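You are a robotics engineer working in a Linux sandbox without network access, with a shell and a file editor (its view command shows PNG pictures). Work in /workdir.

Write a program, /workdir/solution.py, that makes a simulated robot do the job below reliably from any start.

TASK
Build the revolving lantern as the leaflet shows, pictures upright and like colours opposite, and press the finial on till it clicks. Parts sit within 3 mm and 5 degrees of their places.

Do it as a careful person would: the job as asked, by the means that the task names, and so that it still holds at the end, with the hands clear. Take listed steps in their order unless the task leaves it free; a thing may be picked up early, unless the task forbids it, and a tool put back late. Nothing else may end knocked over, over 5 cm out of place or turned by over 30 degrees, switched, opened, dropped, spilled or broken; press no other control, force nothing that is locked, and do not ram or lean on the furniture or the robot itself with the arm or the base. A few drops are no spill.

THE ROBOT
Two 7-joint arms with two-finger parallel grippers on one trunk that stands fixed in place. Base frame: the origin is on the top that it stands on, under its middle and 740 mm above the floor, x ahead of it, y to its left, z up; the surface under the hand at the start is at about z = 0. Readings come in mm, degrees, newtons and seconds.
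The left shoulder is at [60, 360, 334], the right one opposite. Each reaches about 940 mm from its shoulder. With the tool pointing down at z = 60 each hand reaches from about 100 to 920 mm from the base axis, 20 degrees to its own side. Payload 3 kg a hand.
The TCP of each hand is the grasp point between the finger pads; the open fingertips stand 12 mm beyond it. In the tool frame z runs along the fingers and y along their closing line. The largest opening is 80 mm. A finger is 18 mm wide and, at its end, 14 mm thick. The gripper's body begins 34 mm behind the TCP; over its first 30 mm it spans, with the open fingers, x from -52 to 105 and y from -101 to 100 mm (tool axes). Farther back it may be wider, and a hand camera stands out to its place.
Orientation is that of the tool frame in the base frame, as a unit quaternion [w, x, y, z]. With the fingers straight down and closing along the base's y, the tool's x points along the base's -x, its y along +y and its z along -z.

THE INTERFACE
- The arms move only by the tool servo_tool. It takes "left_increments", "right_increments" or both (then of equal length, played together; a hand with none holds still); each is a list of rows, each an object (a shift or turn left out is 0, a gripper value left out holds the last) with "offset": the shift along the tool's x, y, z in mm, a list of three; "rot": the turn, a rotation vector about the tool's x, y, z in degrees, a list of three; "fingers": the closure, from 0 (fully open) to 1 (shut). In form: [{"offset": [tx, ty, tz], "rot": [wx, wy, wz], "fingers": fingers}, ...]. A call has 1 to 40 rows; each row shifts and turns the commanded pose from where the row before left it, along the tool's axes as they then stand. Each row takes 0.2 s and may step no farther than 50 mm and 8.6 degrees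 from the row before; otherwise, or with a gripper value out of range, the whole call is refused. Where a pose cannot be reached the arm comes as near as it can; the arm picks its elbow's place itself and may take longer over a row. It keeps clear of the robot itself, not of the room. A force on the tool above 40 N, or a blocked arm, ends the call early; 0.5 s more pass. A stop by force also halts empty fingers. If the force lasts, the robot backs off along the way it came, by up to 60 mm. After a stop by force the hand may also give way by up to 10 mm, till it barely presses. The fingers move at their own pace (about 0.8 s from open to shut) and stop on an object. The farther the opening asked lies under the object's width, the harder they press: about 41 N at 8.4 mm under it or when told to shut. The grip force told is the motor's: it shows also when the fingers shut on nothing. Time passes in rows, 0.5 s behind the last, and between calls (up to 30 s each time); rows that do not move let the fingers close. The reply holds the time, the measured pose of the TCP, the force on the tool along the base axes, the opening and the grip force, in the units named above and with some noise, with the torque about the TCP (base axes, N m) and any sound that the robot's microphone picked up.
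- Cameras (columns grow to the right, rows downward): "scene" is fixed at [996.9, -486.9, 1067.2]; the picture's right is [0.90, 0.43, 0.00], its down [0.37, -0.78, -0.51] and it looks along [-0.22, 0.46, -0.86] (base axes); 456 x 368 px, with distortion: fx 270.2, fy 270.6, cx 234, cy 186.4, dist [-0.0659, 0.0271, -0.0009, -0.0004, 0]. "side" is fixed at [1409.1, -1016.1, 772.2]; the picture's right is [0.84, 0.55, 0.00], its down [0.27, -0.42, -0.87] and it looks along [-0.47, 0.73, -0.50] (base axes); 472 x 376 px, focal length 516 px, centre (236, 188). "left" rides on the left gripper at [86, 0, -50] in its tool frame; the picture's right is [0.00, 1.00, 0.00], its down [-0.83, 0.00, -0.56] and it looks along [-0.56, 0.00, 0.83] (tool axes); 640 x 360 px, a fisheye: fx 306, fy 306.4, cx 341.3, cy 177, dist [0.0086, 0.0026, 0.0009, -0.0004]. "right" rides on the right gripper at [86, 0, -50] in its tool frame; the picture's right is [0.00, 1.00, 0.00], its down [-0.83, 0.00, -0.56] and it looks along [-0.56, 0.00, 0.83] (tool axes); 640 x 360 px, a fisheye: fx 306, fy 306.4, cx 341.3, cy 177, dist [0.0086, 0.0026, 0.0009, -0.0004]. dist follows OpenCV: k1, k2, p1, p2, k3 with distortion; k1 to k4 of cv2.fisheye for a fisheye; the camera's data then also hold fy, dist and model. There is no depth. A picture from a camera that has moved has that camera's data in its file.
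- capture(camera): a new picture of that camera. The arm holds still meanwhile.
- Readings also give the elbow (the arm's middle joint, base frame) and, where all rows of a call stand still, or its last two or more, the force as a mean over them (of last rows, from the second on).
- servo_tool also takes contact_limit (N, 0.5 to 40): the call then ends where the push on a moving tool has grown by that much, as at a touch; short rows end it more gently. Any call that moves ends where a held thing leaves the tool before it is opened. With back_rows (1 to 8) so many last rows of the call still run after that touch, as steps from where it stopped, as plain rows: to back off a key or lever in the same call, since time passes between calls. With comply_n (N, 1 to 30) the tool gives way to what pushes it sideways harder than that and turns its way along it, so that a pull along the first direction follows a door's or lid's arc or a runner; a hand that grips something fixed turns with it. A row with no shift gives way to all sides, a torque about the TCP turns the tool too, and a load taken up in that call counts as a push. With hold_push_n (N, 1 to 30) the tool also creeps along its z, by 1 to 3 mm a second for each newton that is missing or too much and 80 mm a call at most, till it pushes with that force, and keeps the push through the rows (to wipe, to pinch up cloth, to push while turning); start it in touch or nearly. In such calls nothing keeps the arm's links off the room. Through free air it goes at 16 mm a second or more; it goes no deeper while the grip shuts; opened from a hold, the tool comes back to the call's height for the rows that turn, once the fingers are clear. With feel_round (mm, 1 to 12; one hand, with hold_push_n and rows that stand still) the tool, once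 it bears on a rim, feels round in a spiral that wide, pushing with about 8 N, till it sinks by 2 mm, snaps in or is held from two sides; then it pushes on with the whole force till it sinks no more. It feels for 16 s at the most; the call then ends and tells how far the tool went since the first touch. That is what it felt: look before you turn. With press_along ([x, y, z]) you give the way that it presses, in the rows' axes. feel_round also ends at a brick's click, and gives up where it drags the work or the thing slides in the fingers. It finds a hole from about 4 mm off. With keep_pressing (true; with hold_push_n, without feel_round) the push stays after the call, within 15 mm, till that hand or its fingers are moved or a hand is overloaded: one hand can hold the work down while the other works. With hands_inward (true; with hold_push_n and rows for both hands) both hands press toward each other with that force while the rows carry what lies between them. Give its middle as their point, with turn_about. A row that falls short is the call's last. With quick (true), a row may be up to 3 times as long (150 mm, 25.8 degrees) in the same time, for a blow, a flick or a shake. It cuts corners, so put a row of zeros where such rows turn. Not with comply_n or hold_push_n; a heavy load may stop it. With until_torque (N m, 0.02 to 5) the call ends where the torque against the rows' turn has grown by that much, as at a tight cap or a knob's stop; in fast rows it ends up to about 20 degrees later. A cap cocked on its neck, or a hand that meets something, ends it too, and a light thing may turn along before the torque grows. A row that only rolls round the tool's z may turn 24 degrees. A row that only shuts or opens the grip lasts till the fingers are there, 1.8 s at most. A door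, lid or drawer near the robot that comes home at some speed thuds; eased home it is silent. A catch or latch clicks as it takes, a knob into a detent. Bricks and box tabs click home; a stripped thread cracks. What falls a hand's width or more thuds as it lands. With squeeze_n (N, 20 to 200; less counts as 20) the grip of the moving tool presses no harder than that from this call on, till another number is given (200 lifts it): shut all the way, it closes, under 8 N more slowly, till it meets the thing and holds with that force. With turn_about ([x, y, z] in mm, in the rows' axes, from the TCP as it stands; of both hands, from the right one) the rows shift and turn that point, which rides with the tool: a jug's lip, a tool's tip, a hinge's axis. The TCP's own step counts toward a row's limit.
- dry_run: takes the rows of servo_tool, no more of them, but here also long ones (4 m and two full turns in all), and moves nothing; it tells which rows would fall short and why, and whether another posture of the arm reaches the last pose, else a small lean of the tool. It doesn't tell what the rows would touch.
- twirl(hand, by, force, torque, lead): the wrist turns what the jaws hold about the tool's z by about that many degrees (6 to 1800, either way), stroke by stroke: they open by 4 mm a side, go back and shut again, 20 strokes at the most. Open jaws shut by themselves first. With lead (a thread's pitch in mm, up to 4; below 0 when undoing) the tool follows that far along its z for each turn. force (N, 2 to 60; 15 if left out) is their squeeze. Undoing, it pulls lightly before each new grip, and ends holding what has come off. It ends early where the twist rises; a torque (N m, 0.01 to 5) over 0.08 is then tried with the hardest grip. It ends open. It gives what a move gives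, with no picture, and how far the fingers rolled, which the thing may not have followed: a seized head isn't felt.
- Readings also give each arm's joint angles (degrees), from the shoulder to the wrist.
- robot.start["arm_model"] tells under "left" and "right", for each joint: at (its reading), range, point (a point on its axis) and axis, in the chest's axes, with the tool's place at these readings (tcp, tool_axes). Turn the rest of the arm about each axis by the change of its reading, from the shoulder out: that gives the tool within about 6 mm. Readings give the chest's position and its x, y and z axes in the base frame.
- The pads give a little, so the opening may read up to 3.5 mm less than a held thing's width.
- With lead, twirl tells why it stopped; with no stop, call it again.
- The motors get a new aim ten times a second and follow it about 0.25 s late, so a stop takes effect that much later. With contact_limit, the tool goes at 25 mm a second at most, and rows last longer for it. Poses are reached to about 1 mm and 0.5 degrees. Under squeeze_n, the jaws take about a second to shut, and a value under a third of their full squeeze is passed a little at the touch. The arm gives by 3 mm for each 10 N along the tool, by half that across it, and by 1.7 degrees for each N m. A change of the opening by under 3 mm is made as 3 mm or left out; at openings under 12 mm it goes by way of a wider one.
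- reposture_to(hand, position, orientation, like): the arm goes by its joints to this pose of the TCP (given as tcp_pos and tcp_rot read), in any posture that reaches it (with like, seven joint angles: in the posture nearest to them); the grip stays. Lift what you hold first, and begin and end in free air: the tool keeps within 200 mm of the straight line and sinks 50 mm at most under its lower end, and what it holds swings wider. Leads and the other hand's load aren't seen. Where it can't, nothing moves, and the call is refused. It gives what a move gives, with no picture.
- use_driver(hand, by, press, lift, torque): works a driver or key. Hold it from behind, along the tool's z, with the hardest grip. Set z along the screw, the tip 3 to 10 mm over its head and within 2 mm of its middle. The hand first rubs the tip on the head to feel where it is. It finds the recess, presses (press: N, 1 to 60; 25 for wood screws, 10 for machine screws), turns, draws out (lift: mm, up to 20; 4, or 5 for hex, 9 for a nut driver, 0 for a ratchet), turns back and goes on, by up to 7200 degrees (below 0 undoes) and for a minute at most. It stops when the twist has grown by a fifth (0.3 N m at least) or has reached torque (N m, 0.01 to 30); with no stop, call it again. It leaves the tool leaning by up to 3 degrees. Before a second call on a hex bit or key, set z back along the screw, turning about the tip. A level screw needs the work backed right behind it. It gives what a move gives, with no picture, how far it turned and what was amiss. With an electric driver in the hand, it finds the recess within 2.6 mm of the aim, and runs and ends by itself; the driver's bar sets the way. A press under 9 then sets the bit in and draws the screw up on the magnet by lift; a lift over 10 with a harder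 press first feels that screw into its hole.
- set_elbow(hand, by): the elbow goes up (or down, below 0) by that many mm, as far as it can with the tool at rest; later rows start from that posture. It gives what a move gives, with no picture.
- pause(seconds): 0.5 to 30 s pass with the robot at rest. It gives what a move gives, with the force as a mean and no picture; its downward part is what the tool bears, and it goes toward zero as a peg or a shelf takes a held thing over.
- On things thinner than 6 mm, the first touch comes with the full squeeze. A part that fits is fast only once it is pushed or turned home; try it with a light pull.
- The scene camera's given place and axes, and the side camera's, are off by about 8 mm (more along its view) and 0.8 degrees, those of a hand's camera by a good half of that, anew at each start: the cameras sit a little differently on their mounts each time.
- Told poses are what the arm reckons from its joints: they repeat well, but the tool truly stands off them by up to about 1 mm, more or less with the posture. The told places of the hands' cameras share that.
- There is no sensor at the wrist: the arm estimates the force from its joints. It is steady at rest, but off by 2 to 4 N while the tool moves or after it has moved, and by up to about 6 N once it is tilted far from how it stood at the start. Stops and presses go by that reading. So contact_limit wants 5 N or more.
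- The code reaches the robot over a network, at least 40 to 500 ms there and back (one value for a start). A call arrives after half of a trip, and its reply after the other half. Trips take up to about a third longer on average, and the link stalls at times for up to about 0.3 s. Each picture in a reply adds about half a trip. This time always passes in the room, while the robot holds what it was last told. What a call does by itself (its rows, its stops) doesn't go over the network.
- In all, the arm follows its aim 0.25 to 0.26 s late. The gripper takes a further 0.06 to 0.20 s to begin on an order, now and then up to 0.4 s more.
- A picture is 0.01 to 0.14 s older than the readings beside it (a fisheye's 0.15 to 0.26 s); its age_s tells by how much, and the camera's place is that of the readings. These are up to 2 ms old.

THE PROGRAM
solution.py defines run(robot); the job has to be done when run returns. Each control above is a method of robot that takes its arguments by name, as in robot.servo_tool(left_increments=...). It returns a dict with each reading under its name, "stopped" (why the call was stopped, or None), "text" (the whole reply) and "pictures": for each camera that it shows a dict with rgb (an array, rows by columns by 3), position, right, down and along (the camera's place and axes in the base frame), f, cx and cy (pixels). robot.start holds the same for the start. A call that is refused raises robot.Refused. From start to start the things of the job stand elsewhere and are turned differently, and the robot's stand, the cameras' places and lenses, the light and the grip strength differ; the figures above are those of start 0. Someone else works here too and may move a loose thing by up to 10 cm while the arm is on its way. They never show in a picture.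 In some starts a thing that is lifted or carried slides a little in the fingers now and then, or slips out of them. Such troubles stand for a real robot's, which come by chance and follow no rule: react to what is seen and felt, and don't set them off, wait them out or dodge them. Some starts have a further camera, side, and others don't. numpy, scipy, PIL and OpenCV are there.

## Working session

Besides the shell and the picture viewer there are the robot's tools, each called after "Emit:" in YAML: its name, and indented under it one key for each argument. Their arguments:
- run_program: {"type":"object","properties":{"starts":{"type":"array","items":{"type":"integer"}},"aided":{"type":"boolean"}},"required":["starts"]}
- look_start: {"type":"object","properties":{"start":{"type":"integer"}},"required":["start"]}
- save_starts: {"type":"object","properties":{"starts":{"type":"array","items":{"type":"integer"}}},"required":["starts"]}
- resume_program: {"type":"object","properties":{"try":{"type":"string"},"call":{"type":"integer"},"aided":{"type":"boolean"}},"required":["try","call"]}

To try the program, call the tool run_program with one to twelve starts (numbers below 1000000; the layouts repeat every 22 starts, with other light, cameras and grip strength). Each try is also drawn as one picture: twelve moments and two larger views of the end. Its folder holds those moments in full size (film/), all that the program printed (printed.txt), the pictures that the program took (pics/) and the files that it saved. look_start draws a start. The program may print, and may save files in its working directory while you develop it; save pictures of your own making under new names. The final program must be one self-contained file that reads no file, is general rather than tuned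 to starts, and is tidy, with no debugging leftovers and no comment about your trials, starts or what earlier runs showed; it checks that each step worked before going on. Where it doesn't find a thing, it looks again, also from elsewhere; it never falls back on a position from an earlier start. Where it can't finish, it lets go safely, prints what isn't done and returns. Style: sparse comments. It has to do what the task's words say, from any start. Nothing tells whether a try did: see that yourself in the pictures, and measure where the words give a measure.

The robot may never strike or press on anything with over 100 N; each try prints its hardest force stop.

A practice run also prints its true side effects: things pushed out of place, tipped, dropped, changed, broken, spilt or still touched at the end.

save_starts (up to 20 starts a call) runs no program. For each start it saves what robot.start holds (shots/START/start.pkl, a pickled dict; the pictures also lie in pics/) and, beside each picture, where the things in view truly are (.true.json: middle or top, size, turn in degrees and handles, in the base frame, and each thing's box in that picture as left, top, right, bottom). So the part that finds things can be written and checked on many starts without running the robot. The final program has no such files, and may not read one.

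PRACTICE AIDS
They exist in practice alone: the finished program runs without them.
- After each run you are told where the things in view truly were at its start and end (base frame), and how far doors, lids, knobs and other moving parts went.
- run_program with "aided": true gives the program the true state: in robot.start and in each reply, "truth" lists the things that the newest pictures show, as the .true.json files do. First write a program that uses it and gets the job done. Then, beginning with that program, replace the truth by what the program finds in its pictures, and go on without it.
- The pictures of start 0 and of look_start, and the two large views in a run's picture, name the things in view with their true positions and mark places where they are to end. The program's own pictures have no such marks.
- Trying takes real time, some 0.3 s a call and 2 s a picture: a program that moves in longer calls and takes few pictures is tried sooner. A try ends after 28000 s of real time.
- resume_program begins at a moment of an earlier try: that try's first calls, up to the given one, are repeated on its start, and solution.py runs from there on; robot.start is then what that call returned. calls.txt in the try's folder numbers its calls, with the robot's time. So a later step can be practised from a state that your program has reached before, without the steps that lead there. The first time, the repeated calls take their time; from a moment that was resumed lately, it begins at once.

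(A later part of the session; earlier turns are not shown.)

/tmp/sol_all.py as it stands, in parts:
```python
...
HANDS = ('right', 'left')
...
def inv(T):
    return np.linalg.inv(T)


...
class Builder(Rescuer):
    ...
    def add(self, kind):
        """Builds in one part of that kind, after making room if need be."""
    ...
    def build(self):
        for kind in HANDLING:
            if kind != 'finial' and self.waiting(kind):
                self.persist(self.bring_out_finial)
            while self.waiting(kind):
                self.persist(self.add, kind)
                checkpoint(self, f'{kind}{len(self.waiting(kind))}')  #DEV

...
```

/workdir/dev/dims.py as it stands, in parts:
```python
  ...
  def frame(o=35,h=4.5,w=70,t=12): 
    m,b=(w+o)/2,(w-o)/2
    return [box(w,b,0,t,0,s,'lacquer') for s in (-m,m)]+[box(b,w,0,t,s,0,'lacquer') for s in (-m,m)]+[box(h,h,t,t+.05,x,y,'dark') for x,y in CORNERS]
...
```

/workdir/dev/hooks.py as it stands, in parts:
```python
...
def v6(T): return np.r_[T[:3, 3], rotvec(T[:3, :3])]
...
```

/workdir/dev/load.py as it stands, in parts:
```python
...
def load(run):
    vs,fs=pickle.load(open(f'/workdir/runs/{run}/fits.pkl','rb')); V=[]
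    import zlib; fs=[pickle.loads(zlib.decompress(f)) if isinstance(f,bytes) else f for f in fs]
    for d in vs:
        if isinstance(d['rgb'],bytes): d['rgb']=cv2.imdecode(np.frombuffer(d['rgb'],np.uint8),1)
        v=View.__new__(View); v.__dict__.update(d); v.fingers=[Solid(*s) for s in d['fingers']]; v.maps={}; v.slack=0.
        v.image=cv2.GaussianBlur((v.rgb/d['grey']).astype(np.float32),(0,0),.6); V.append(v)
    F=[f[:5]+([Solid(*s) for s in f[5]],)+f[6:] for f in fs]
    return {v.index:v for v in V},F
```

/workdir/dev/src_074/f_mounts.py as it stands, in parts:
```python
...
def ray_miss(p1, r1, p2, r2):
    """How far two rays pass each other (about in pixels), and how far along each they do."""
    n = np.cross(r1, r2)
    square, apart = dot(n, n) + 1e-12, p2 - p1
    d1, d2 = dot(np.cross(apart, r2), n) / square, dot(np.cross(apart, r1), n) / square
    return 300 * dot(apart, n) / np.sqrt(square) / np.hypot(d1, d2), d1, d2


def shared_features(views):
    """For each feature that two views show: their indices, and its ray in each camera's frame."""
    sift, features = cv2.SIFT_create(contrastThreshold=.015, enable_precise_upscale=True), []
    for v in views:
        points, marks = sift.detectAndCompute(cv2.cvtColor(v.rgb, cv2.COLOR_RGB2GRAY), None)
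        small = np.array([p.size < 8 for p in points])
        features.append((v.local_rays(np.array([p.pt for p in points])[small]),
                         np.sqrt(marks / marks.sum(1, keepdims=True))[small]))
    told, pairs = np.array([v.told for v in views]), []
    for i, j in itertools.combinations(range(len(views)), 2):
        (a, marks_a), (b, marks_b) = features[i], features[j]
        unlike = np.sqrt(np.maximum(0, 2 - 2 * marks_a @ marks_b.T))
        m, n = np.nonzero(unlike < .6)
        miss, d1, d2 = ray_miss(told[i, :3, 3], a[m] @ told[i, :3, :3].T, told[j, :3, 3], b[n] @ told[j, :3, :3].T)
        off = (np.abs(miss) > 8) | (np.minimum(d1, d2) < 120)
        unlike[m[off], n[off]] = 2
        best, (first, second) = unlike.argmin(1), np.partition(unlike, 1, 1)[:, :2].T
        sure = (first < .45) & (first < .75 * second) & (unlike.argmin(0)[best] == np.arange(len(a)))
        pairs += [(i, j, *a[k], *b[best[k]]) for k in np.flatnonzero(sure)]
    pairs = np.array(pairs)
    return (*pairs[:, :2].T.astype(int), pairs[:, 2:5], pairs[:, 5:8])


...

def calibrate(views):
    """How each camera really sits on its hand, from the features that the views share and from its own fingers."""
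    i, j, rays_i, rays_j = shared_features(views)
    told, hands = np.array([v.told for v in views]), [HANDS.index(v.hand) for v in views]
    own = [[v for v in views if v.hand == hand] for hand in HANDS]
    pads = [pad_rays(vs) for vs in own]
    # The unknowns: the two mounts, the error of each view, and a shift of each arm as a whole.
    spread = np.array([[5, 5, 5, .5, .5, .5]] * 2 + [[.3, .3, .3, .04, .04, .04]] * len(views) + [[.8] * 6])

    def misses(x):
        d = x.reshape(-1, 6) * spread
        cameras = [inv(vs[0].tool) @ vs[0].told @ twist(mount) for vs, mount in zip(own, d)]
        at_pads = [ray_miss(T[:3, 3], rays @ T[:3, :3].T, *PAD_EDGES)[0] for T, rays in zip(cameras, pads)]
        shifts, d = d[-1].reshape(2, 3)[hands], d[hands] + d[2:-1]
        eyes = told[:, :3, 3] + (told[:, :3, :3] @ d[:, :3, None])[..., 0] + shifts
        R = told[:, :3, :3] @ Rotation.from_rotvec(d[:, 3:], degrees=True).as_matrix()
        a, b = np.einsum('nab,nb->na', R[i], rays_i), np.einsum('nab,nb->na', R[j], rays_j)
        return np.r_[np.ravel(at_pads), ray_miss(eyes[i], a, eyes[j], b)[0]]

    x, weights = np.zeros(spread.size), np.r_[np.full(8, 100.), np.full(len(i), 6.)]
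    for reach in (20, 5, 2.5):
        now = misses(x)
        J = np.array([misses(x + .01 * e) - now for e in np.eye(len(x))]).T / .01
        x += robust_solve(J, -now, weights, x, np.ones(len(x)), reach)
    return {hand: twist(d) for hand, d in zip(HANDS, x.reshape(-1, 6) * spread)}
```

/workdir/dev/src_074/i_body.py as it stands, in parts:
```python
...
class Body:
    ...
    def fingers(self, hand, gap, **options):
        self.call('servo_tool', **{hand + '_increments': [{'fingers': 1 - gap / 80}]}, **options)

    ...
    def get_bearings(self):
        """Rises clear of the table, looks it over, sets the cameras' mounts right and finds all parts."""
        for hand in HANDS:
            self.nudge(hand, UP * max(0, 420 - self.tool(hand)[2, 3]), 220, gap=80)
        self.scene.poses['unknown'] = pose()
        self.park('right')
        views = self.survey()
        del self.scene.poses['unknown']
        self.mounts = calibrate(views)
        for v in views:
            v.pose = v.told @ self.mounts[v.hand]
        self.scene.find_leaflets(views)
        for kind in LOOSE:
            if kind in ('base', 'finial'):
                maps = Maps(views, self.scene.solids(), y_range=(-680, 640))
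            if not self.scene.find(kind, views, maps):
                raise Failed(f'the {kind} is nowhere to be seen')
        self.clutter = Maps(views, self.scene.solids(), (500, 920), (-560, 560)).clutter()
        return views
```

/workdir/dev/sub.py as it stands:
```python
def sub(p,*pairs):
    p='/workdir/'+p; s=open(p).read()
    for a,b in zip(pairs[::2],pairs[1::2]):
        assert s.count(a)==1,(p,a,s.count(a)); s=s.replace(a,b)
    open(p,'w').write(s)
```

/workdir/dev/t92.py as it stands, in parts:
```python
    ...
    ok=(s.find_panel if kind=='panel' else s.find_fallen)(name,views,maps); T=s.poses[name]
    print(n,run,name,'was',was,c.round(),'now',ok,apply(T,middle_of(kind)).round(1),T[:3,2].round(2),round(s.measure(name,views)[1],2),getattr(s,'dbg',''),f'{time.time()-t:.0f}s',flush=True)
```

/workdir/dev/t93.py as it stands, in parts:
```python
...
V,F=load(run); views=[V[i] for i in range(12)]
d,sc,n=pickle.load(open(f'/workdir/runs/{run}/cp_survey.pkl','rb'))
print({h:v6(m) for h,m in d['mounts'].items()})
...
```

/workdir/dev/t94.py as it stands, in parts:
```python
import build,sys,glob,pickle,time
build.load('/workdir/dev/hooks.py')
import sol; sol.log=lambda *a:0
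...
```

View /workdir/view/m.png

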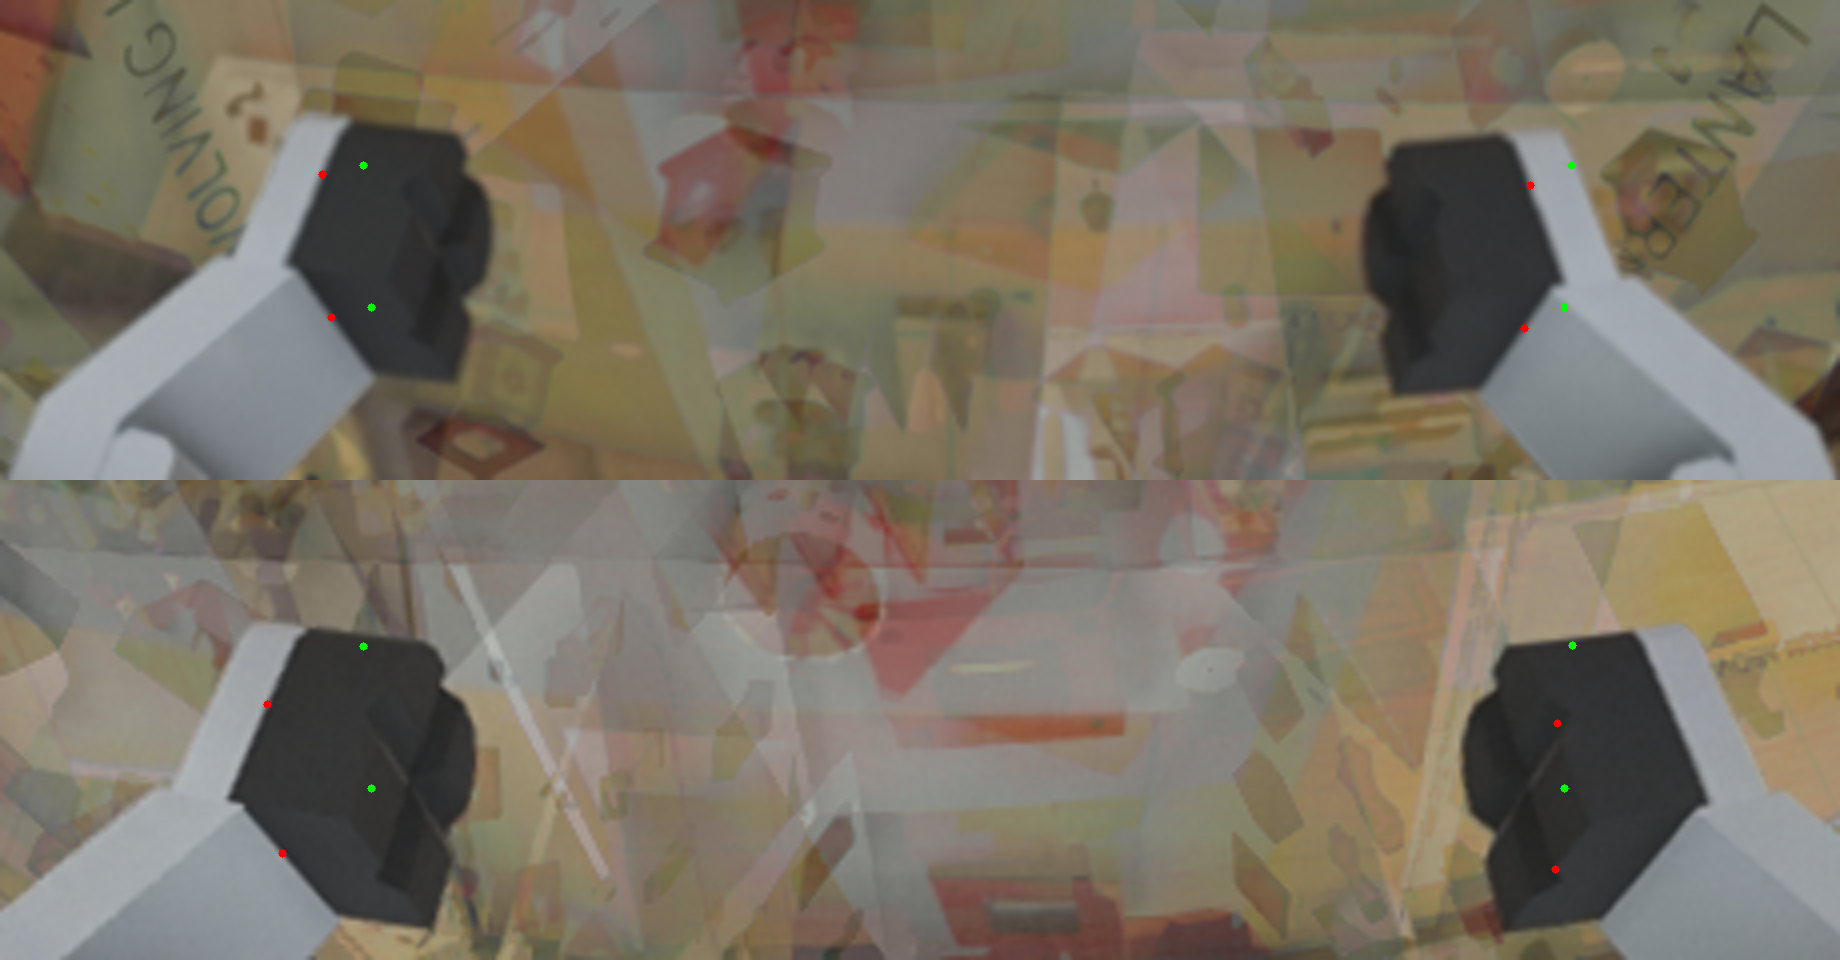

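```bash
cd /workdir; cat > /tmp/e.py <<'E'
from sub import sub
sub('src/f_mounts.py',
'''def shared_features(views):
    """For each feature that two views show: their indices, and its ray in each camera's frame."""''',
'''def shared_features(views, slack):
    """For each feature that two views show: their indices, and its ray in each camera's frame."""''',
'''    told, pairs = np.array([v.told for v in views]), []''',
'''    poses, pairs = np.array([v.pose for v in views]), []''',
'''ray_miss(told[i, :3, 3], a[m] @ told[i, :3, :3].T, told[j, :3, 3], b[n] @ told[j, :3, :3].T)
        off = (np.abs(miss) > 8)''',
'''ray_miss(poses[i, :3, 3], a[m] @ poses[i, :3, :3].T, poses[j, :3, 3], b[n] @ poses[j, :3, :3].T)
        off = (np.abs(miss) > slack)''',
'''def calibrate(views):
    """How each camera really sits on its hand, from the features that the views share and from its own fingers."""
    i, j, rays_i, rays_j = shared_features(views)''',
'''def calibrate(views, slack, pad_weight):
    """How each camera really sits on its hand, from the features that the views share and from its own fingers."""
    i, j, rays_i, rays_j = shared_features(views, slack)''',
'[[5, 5, 5, .5, .5, .5]] * 2', '[[5, 5, 9, .5, .5, .5]] * 2',
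'np.full(8, 100.)', 'np.full(8, pad_weight)')
sub('src/i_body.py',
'''        self.mounts = calibrate(views)
        for v in views:
            v.pose = v.told @ self.mounts[v.hand]
''',
'''        # The pads are looked for only once the mounts are roughly known.
        for slack, pad_weight in ((16, 0), (8, 100)):
            self.mounts = calibrate(views, slack, pad_weight)
            for v in views:
                v.pose = v.told @ self.mounts[v.hand]
''')
E
PYTHONPATH=dev python /tmp/e.py; cd dev; cat > t95.py <<'E'
import build,sys,glob,pickle,time,os
build.load('/workdir/dev/hooks.py')
import sol; sol.log=lambda *a:0
from load import *
seen=set(); runs=[]
for f in sorted(glob.glob('/workdir/runs/*/cp_survey.pkl'))[::-1]:
    run=f.split('/')[-2]; s=run.split('start')[1]
    if s in seen or not os.path.exists(f'/workdir/runs/{run}/fits.pkl'): continue
    seen.add(s); runs.append(run)
for run in runs[int(sys.argv[1])::2]:
  try:
    V,F=load(run); views=[V[i] for i in range(12)]; t=time.time()
    d,sc,n=pickle.load(open(f'/workdir/runs/{run}/cp_survey.pkl','rb'))
    for v in views: v.pose=v.told
    ms=[]
    for slack,w in ((16,0),(8,100)):
        m=calibrate(views,slack,w); ms.append(m)
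        for v in views: v.pose=v.told@m[v.hand]
    i,j,a,b=shared_features(views,8); P=np.array([v.pose for v in views])
    r=ray_miss(P[i,:3,3],np.einsum('nab,nb->na',P[i,:3,:3],a),P[j,:3,3],np.einsum('nab,nb->na',P[j,:3,:3],b))[0]
    for h,k in zip(HANDS,(j<6,i>=6)): print(run,h,v6(m[h]).round(1),'rough',v6(inv(m[h])@ms[0][h])[:3].round(1),'old',v6(inv(m[h])@d['mounts'][h])[:3].round(1),k.sum(),np.median(np.abs(r[k])).round(2),f'{time.time()-t:.0f}s',flush=True)
  except Exception as e: print(run,'ERR',repr(e))
E
export OMP_NUM_THREADS=1 OPENBLAS_NUM_THREADS=1; timeout 570 python t95.py 0 > /tmp/a.txt & timeout 570 python t95.py 1 > /tmp/b.txt; wait; cat /tmp/a.txt /tmp/b.txt | cut -c1-150
```

```text
077_start138 right [ 3.4 -1.5  0.6 -0.1  0.2 -0.3] rough [ 0.7  0.4 -0.2] old [ 0.  -0.1  0. ] 838 0.37 10s
077_start138 left [ 0.2  1.  14.9  0.  -0.2 -0.1] rough [ 0.9  0.3 -0.6] old [ 5.6 -4.7 -6.2] 471 1.11 10s
074_start6 right [-1.9 -1.2 10.  -0.   0.1 -0.2] rough [ 0.9  0.8 -0.7] old [-0.  0. -0.] 941 0.54 9s
074_start6 left [ 7.9 -3.1 -5.5  0.4  0.1 -0.2] rough [-0.1  0.1 -1.4] old [ 0. -0. -0.] 352 1.23 9s
074_start4 right [-3.3 -0.5 -1.8 -0.1  0.4  0.2] rough [ 0.5  0.4 -0.6] old [-0.  0.  0.] 830 0.64 12s
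074_start4 left [-6.8  2.5  4.2  0.1  0.2  0.2] rough [ 0.3  1.2 -0.9] old [-0.1  0.1 -0. ] 388 0.92 12s
074_start10 right [ 4.9  5.8 -3.6 -0.2  0.1  0.1] rough [ 0.3  0.3 -0.7] old [-0. -0. -0.] 819 0.41 10s
074_start10 left [-0.9  3.6 -1.2 -0.2  0.6 -0.1] rough [ 0.4  0.8 -0.8] old [ 0. -0.  0.] 452 0.74 10s
074_start0 right [-1.   0.7  7.2 -0.2 -0.2 -0.1] rough [ 0.7  0.2 -1.2] old [-0. -0.  0.] 769 0.53 10s
074_start0 left [-3.9  1.4  3.4  0.1 -0.1  0.2] rough [ 0.6  0.4 -1.5] old [-0. -0.  0.] 427 0.97 10s
063_start136 right [-0.2 -0.7  4.4  0.3  0.1  0.1] rough [ 0.3 -0.1 -0.1] old [0. 0. 0.] 655 0.49 8s
063_start136 left [-3.1  1.1 -3.1  0.2 -0.   0.1] rough [ 1.1  0.1 -0.3] old [ 0.  0. -0.] 382 1.05 8s
063_start134 right [-3.9  0.7 -0.6 -0.2  0.4  0.1] rough [ 0.6 -0.   0.7] old [0. 0. 0.] 667 0.75 11s
063_start134 left [-0.6  2.4 -0.6 -0.   0.2 -0.2] rough [1.  0.1 0.1] old [ 0. -0.  0.] 389 0.54 11s
063_start132 right [-0.6 -0.2 -4.5  0.2  0.3  0. ] rough [ 0.6  0.2 -0.6] old [-0.  0.  0.] 892 0.53 11s
063_start132 left [-3.   0.6 11.4  0.   0.7  0.4] rough [ 1.   0.8 -1.6] old [-0. -0.  0.] 479 1.0 11s
063_start130 right [ 5.2  4.5  4.8 -0.  -0.1  0.3] rough [ 0.4 -0.1 -0.4] old [ 0. -0.  0.] 698 0.57 8s
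063_start130 left [-2.8  0.4 -1.   0.3  0.   0.1] rough [ 0.7  0.6 -0.7] old [ 0.  0. -0.] 403 1.06 8s
062_start128 right [1.9 3.6 0.  0.2 0.2 0. ] rough [ 0.7  0.7 -0.6] old [-0.  0.  0.] 889 0.65 7s
062_start128 left [-0.4  3.5  2.6 -0.4  0.2 -0. ] rough [0.8 0.3 0.2] old [0. 0. 0.] 342 1.36 7s
062_start126 right [-3.4 -1.3  0.3  0.   0.4  0.2] rough [ 0.2 -0.3 -0.1] old [-0. -0. -0.] 880 0.45 7s
062_start126 left [ 2.8 -1.3  2.1 -0.2 -0.3  0.1] rough [-0.1  1.7 -1.2] old [ 0. -0.  0.] 461 1.02 7s
062_start123 right [-3.3 -0.5  1.6  0.3 -0.1 -0. ] rough [ 0.6 -0.1  0.2] old [-0.  0. -0.] 641 0.51 6s
062_start123 left [  3.    0.1 -11.   -0.   -0.3  -0.3] rough [ 0.3  0.1 -0.4] old [ 0. -0.  0.] 321 1.03 6s
062_start120 right [ 4.8 -0.1  1.5  0.1 -0.1 -0.2] rough [ 0.5 -0.2 -0.1] old [-0. -0. -0.] 853 0.42 7s
062_start120 left [-1.5 -2.9  4.4  0.4 -0.1 -0.2] rough [ 0.5  1.4 -0.7] old [ 0.  0. -0.] 381 0.98 7s
061_start7 right [-4.7 -0.9 -0.8  0.2 -0.2  0.1] rough [ 0.6  0.1 -0.5] old [ 0. -0. -0.] 488 0.54 10s
061_start7 left [ 3.5  0.1  0.2 -0.   0.6 -0.2] rough [ 0.3 -0.6  0. ] old [-0.   0.1 -0. ] 552 1.18 10s
061_start18 right [-3.2 -4.5  2.7  0.1 -0.1  0.5] rough [ 0.3  0.8 -1.4] old [0. 0. 0.] 896 0.46 8s
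061_start18 left [4.2 4.1 7.  0.2 0.6 0. ] rough [ 0.5  1.  -2. ] old [0. 0. 0.] 386 0.84 8s
060_start121 right [ 4.1  3.5  0.6  0.2  0.4 -0.3] rough [ 0.5 -0.4 -0.2] old [ 0. -0.  0.] 893 0.53 10s
060_start121 left [ 3.6 -3.3 -4.4 -0.1 -0.1  0.6] rough [ 0.2 -0.4 -0.3] old [-0.  -0.1  0. ] 492 1.21 10s
060_start118 right [ 0.1  2.6 -2.9 -0.  -0.3  0.3] rough [ 0.5  0.3 -0.2] old [-0. -0.  0.] 964 0.59 9s
060_start118 left [-5.2  6.1  6.6  0.1  0.1  0.5] rough [ 0.  -0.9  0.4] old [-0.  0.  0.] 328 0.93 9s
060_start116 right [ 0.1  1.8  1.9 -0.2  0.2 -0.2] rough [ 0.6  0.8 -1.2] old [ 0. -0.  0.] 733 0.47 6s
060_start116 left [-2.2  3.2  2.9 -0.3  0.2  0.2] rough [ 0.6  0.1 -0.1] old [-0.  0.  0.] 384 1.14 6s
060_start114 right [-1.1 -3.8  0.2 -0.4  0.6 -0.3] rough [0.5 0.  0.3] old [ 0. -0.  0.] 614 0.53 10s
060_start114 left [ 7.   2.6  6.6 -0.   0.3  0.4] rough [ 0.4 -0.4 -0.4] old [0.  0.1 0. ] 456 1.26 10s
059_start91 right [-1.1 -0.1 -3.8 -0.  -0.1 -0.1] rough [-0.3  0.4  0.7] old [-0. -0.  0.] 609 0.59 8s
059_start91 left [ 3.   4.5 -3.8 -0.8  0.3 -0. ] rough [ 1.2 -0.7  0.1] old [-0. -0. -0.] 340 0.7 8s
059_start89 right [ 0.7  2.4 -7.5 -0.5  0.2 -0.3] rough [ 1.4 -0.2  0.1] old [-0. -0. -0.] 813 0.53 8s
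059_start89 left [ -3.1   1.  -10.7  -0.3   0.1  -0.3] rough [ 1.2  0.2 -0.1] old [-0. -0.  0.] 538 1.0 8s
059_start75 right [ 0.3  2.5  1.6 -0.5  0.6 -0. ] rough [-0.5  0.6 -0.1] old [ 0.  0. -0.] 588 0.48 7s
059_start75 left [ 5.1  4.5 -1.3 -0.2  0.1 -0.2] rough [ 0.5  0.5 -0.2] old [0. 0. 0.] 343 0.78 7s
048_start67 right [ 0.9  2.8 -7.7 -0.3  0.1  0.2] rough [ 1.3  0.2 -0.5] old [ 0.1  0.  -0. ] 812 0.64 10s
048_start67 left [ 3.6 -2.7  3.2  0.  -0.1 -0.2] rough [-0.2 -0.  -0.8] old [-0.  0. -0.] 478 1.22 10s
048_start61 right [-8.8 -6.9  0.8  0.1 -0.1  0. ] rough [ 1.1 -0.1 -0.4] old [ 0.   0.  -0.1] 842 0.65 11s
048_start61 left [-2.3 -0.8 -2.1 -0.2  0.5  0.1] rough [-0.1 -0.5  1.1] old [ 0.  0. -0.] 492 1.26 11s
048_start56 right [ 3.  -7.1  2.1  0.   0.4 -0.3] rough [-0.5 -0.2  1. ] old [0. 0. 0.] 583 0.64 8s
048_start56 left [ 3.1  2.9 -1.7  0.2  0.1 -0.1] rough [ 0.6 -0.   0.4] old [ 0. -0. -0.] 419 0.68 8s
048_start46 right [ 2.3 -2.7 11.4  0.1  0.1  0.6] rough [-1.   1.2 -0.9] old [-0.   0.7 -1.1] 636 0.54 8s
048_start46 left [ 1.7 -4.8  9.3  0.1  0.1  0.3] rough [ 0.6  1.3 -1.4] old [ 0.1 -0.  -0. ] 486 0.68 8s
047_start52 right [-0.6 -2.4 -7.5 -0.   0.3  0.3] rough [-0.1  1.  -0.9] old [ 0.1 -0.  -0. ] 945 0.48 10s
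047_start52 left [ 1.7  1.6  5.3 -0.2  0.1  0.2] rough [ 0.8  0.3 -1. ] old [ 0.1  0.1 -0. ] 506 0.83 10s
047_start42 right [-0.9  1.2 -0.9  0.1 -0.1  0.1] rough [1.5 0.  1. ] old [-0. -0.  0.] 829 0.84 7s
047_start42 left [3.9 4.4 2.9 0.1 0.4 0. ] rough [ 0.8 -0.9  0.5] old [-0.  0.  0.] 400 0.75 7s
047_start36 right [-1.8  1.8  4.7  0.1  0.1  0.2] rough [ 1.3  0.1 -0.3] old [-0.   0.1 -0.1] 721 0.67 10s
047_start36 left [-2.1  2.   5.8  0.2 -0.1 -0.3] rough [ 0.2  1.5 -0.8] old [-0.1 -0.1  0. ] 480 1.15 10s
026_start43 right [ 2.2  1.9  1.1 -0.2  0.1  0.2] rough [ 1.1 -0.8  0.3] old [-0.  0. -0.] 902 0.63 8s
026_start43 left [ 2.8 -3.4 -1.6 -0.4  0.3 -0. ] rough [ 0.1  0.5 -0.4] old [-0.1 -0.   0. ] 361 0.86 8s
026_start39 right [-0.8  2.   1.8 -0.2  0.4  0. ] rough [-0.2 -0.   0.4] old [ 0.  0. -0.] 781 0.42 8s
026_start39 left [-2.9 -1.  -4.7  0.2  0.4 -0.1] rough [0.6 0.1 0.3] old [ 0.1 -0.   0. ] 375 0.77 8s
020_start37 right [ 2.  -2.4  1.1  0.  -0.1 -0.1] rough [-0.5  0.4 -0.3] old [-0.  0.  0.] 511 0.51 6s
020_start37 left [-0.6 -2.2  2.  -0.1 -0.6 -0. ] rough [ 0.4  1.  -1.3] old [-0. -0. -0.] 415 1.1 6s
020_start33 right [-1.9 -3.3  5.5 -0.2  0.1 -0. ] rough [ 0.4  1.4 -0.7] old [-0.  0.  0.] 807 0.46 6s
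020_start33 left [ 2.1  1.6  7.9 -0.3  0.1  0. ] rough [-0.1  0.8 -1.8] old [-0. -0.  0.] 280 1.03 6s
020_start31 right [ 0.9  2.9  0.1  0.5 -0.2  0.1] rough [0.6 0.8 0.6] old [ 0.  0. -0.] 841 0.6 10s
020_start31 left [ 0.9 -5.2 -0.6  0.  -0.1 -0.3] rough [0.1 0.1 0.7] old [ 0.1  0.1 -0. ] 466 0.99 10s
020_start29 right [  1.7   3.2 -11.    0.    0.4   0.2] rough [ 1.3  0.6 -0.5] old [-0.3 -0.2  0.2] 668 0.67 6s
020_start29 left [ 4.2 -2.1  4.7  0.3 -0.1  0.2] rough [ 0.2  1.4 -2. ] old [-0.2  0.  -0. ] 402 0.75 6s
011_start12 right [-1.1 -2.  -5.7  0.1 -0.4  0.1] rough [0.6 0.2 0.8] old [ 0.5  0.5 -0.1] 720 0.61 8s
011_start12 left [-0.7 -1.6 -3.2  0.   0.1  0.3] rough [-0.4  1.3 -0.7] old [ 0.3  1.2 -0.7] 471 0.79 8s
074_start8 right [ 0.7  5.9  8.3 -0.3 -0.6 -0.1] rough [ 0.4 -0.3 -0.1] old [-0.  0. -0.] 899 0.48 11s
074_start8 left [ 3.6 -0.7 11.7 -0.2  0.3 -0.1] rough [-0.   0.4  0.6] old [-0.  0.  0.] 403 0.96 11s
074_start5 right [-2.4  0.3 -0.2 -0.1  0.  -0.3] rough [ 0.9  0.4 -0.4] old [-0.  0.  0.] 823 0.6 14s
074_start5 left [ 1.   4.2 -0.6 -0.5  0.6  0.3] rough [ 0.4  0.7 -1.2] old [ 0.  0. -0.] 545 1.18 14s
074_start3 right [-2.5 -1.7  4.  -0.1  0.5 -0. ] rough [ 0.4  0.5 -1.3] old [-0. -0.  0.] 834 0.55 11s
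074_start3 left [-0.9 -1.2  3.3 -0.4  0.5  0.2] rough [-0.  -0.3 -0.4] old [-0. -0. -0.] 436 1.01 11s
074_start1 right [-2.7  1.6  7.7 -0.6 -0.1  0.2] rough [0.5 0.5 0.2] old [ 0.2  0.  -0. ] 949 0.55 12s
074_start1 left [-2.2  1.7  7.6  0.2 -0.1 -0. ] rough [ 0.8 -0.   0.2] old [-0. -0.  0.] 430 0.68 12s
063_start137 right [ 5.4  4.4 -0.7  0.1  0.1 -0. ] rough [ 0.5 -0.1  0.3] old [ 0. -0. -0.] 653 0.57 11s
063_start137 left [ 0.5 -2.8 -0.8 -0.3  0.1  0.5] rough [ 0.3  0.9 -1.4] old [-0.  -0.1 -0. ] 584 1.36 11s
063_start135 right [ 4.5 -0.5 -3.9 -0.   0.   0. ] rough [ 0.3 -0.5  0. ] old [-0.  0.  0.] 623 0.53 9s
063_start135 left [-5.3 -4.9  5.7 -0.3 -0.2 -0.4] rough [ 0.7  0.3 -1.7] old [0. 0. 0.] 407 1.46 9s
063_start133 right [ 0.6 -2.2 -4.6 -0.4 -0.   0.2] rough [0.3 0.2 0.1] old [ 0. -0.  0.] 613 0.5 7s
063_start133 left [-1.7  1.4 -7.4 -0.2 -0.2  0.3] rough [ 0.6 -0.4  1.1] old [-0. -0. -0.] 479 0.79 7s
063_start131 right [-0.3 -0.3 -4.7  0.2  0.4 -0.1] rough [ 0.8 -0.3 -0. ] old [0. 0. 0.] 874 0.41 9s
063_start131 left [-6.5 -3.8 -0.5 -0.2 -0.  -0.1] rough [ 1.8  0.2 -0.4] old [0. 0. 0.] 407 0.91 9s
062_start129 right [-2.1 -0.9  5.  -0.  -0.3  0.4] rough [ 0.5  0.8 -0.9] old [-0. -0.  0.] 1023 0.46 9s
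062_start129 left [ 1.1  2.6  5.1  0.1 -0.5  0.5] rough [ 0.4  0.3 -0.4] old [-0. -0.  0.] 524 1.02 9s
062_start127 right [-3.7  2.6 -6.2  0.1  0.6  0.4] rough [ 1.   0.  -0.3] old [-0. -0.  0.] 834 0.58 6s
062_start127 left [-1.5  1.7 -4.8 -0.1 -0.1 -0.1] rough [0.3 0.3 0.1] old [-0. -0. -0.] 297 0.67 6s
062_start124 right [-5.5 -2.1  4.9  0.2  0.2 -0.5] rough [0.5 0.4 0.4] old [ 0. -0.  0.] 862 0.48 6s
062_start124 left [ 1.4 -1.2 -1.2  0.1 -0.5 -0.2] rough [ 0.5  0.1 -0.9] old [-0. -0.  0.] 411 0.88 6s
062_start122 right [ 1.6  0.6  0.5  0.   0.1 -0.4] rough [ 0.4  0.7 -0.5] old [ 0. -0. -0.] 914 0.65 10s
062_start122 left [-3.4  4.2  1.2 -0.   0.4 -0.2] rough [ 1.3 -0.2 -0.6] old [-0. -0. -0.] 509 0.93 10s
061_start9 right [-2.9  2.1  3.5  0.  -0.1  0.2] rough [0.7 0.3 0.1] old [-0. -0.  0.] 794 0.56 9s
061_start9 left [-3.   1.5 -2.5  1.   0.3 -0.2] rough [ 0.6  0.  -0.3] old [ 0.  0. -0.] 427 1.06 9s
061_start2 right [-6.2  3.6  6.7 -0.1 -0.   0.1] rough [ 0.7 -0.5  0.1] old [0. 0. 0.] 747 0.55 9s
061_start2 left [-0.1  0.  -5.8  0.3  0.  -0.3] rough [ 0.5 -0.3  0.1] old [-0.  0. -0.] 374 0.83 9s
061_start13 right [-1.8  2.9  8.8 -0.3 -0.4 -0.5] rough [0.  0.3 0.6] old [ 0. -0. -0.] 682 0.47 10s
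061_start13 left [-1.7 -4.2 -0.1  0.1  0.4 -0.6] rough [ 0.9  1.2 -0.6] old [-0. -0. -0.] 526 1.34 10s
060_start119 right [-4.8 -0.1  0.8 -0.3  0.2  0.5] rough [ 0.6  0.7 -1.2] old [ 0. -0.  0.] 769 0.56 8s
060_start119 left [ 3.8 -0.4 -1.6 -0.2  0.1  0.1] rough [0.3 0.5 0.5] old [ 0. -0.  0.] 432 1.0 8s
060_start117 right [-0.3 -1.4  0.4 -0.5 -0.4  0. ] rough [0.  0.6 0.3] old [ 0.  -0.1  0. ] 586 0.77 7s
060_start117 left [-1.3 -1.8 -1.1 -0.6 -0.2 -0.1] rough [ 0.7  1.4 -1.7] old [-0. -0. -0.] 309 0.75 7s
060_start115 right [-3.8 -6.1  3.6 -0.3  0.1 -0.2] rough [ 0.8  1.5 -1.9] old [-0. -0.  0.] 843 0.59 9s
060_start115 left [-5.   0.1 -2.1  0.1  0.2 -0.5] rough [ 1.   0.1 -1.7] old [-0. -0.  0.] 473 1.22 9s
060_start103 right [-0.8 -1.  -5.5 -0.1  0.3 -0.2] rough [0.6 0.4 0. ] old [ 0. -0. -0.] 724 0.58 9s
060_start103 left [ 2.6  4.9 -1.7 -0.1 -0.1  0.3] rough [ 0.8  0.3 -0.2] old [-0.  0.  0.] 395 1.57 9s
059_start90 right [-6.2 -1.9 -2.6 -0.   0.5 -0. ] rough [ 2.1 -0.3 -0.2] old [-0. -0.  0.] 573 0.67 7s
059_start90 left [-1.6 -1.7 -0.5  0.3 -0.1 -0.3] rough [-0.2  0.7 -1.3] old [-0.  -0.1  0. ] 445 0.64 7s
059_start86 right [-0.2  0.8 -3.2 -0.2  0.2 -0.5] rough [0.8 0.3 0.4] old [-0.  0.  0.] 827 0.54 7s
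059_start86 left [-1.2  2.5  8.5  0.1  0.   0.4] rough [ 0.2 -0.1  0.4] old [-0.1  0.  -0. ] 392 0.93 7s
048_start77 right [-6.4 -1.7  6.2  0.1  0.2 -0.4] rough [ 1.7  0.4 -0.4] old [ 0.1 -0.   0. ] 951 0.84 11s
048_start77 left [-1.1 -1.  -0.4 -0.5  0.1 -0.5] rough [ 1.3  1.  -1.5] old [ 0.1 -0.   0. ] 417 1.48 11s
048_start64 right [-2.4 -0.1  0.8  0.   0.2 -0.1] rough [ 1.6 -0.5  0.2] old [ 0. -0.  0.] 851 0.66 11s
048_start64 left [-3.  -2.3 -0.3 -0.1  0.5  0. ] rough [1.1 1.3 0. ] old [-0.  -0.1 -0. ] 530 1.32 11s
048_start59 right [-2.2 -2.5 -0.8  0.1  0.2  0. ] rough [ 1.3  1.1 -1.7] old [ 0.1 -0.1  0. ] 756 0.58 10s
048_start59 left [ 2.1 -3.5  5.3 -0.2  0.3  0.1] rough [ 0.2  1.2 -0.9] old [ 0.  0. -0.] 443 1.31 10s
048_start53 right [-2.8  0.3  5.4 -0.1  0.1 -0.1] rough [0.6 0.4 0.7] old [-0. -0. -0.] 727 0.64 9s
048_start53 left [-1.9  3.2  5.9 -0.   0.3 -0. ] rough [ 0.6 -0.4  0.4] old [-0. -0. -0.] 427 1.09 9s
047_start55 right [ 1.8  2.1 -8.8  0.   0.1  0.4] rough [ 0.6 -0.1 -1.1] old [ 0.  -0.1  0. ] 943 0.62 9s
047_start55 left [ 2.1  4.3 -4.3 -0.2  0.  -0.1] rough [ 0.3 -0.4  0.5] old [ 0.1  0.1 -0. ] 492 1.21 9s
047_start45 right [-0.8  5.7 -1.3 -0.  -0.2  0.3] rough [ 1.2 -0.   1.2] old [-0.  0. -0.] 1000 0.69 10s
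047_start45 left [ 1.9  3.5  4.6 -0.3  0.7 -0.7] rough [0.7 0.1 0.2] old [ 0. -0.  0.] 447 0.9 10s
047_start41 right [-0.6 -0.9 -1.5  0.4 -0.1 -0.3] rough [-0.5 -0.   0.3] old [0.  0.1 0. ] 720 0.51 7s
047_start41 left [-4.7 -0.2 -5.1 -0.3 -0.3 -0. ] rough [ 0.3  0.8 -1.5] old [ 0.  -0.1  0. ] 351 0.67 7s
026_start44 right [-0.6 -1.  -1.7 -0.1 -0.3 -0.2] rough [-0.  -0.3  0.2] old [-0.  0.  0.] 670 0.48 7s
026_start44 left [ 1.4 -1.5 -6.1 -0.   0.  -0.4] rough [0.  0.2 0.5] old [-0. -0. -0.] 427 0.62 7s
026_start40 right [ 2.6 -0.1  2.6 -0.1  0.3 -0.6] rough [-0.3 -0.3  0.8] old [-0.   0.1 -0. ] 852 0.76 11s
026_start40 left [-0.9  5.6  4.5  0.3  0.3  0.3] rough [ 0.8 -0.5 -0.5] old [-0.1 -0.1  0. ] 328 0.52 11s
026_start38 right [-3.9  0.1 -9.5  0.2 -0.2 -0. ] rough [ 1.5 -0.1  0.9] old [ 0. -0.  0.] 930 0.8 9s
026_start38 left [ 5.2  0.6 -4.6 -0.4  0.2 -0.1] rough [ 0.  -0.2 -0.4] old [-0.1 -0.   0. ] 310 0.77 9s
020_start34 right [ 2.2  2.9  8.5  0.3 -0.  -0.6] rough [ 0.7 -0.5 -0.5] old [0.1 0.  0. ] 964 0.56 8s
020_start34 left [ 0.4  1.8 12.2  0.3  0.  -0.2] rough [ 0.1  0.3 -0.3] old [ 0.1 -0.  -0. ] 348 1.15 8s
020_start32 right [ 0.9  1.5 -0.6  0.2  0.3 -0.1] rough [ 0.2 -0.6 -0.3] old [ 0.  0. -0.] 724 0.56 6s
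020_start32 left [-4.7 -4.  -8.4  0.2  0.6 -0.2] rough [ 1.2  1.5 -1.6] old [ 0.1 -0.  -0. ] 461 0.96 6s
020_start30 right [ 1.2  1.  -5.8 -0.1 -0.3  0.4] rough [ 0.2  0.9 -0.7] old [ 0.1  0.  -0. ] 954 0.43 7s
020_start30 left [-2.2  2.4 -5.1  0.2  0.4 -0.1] rough [ 0.9 -1.  -0.1] old [ 0.1 -0.   0. ] 492 0.92 7s
020_start28 right [-3.2 -0.8 -8.8 -0.   0.1 -0. ] rough [ 1.  -0.7 -0.3] old [ 0.1 -0.  -0. ] 562 0.54 7s
020_start28 left [ 0.2 -5.1  7.8 -0.2 -0.   0.2] rough [ 0.7  0.4 -0.1] old [ 0.1 -0.   0. ] 450 0.68 7s
```

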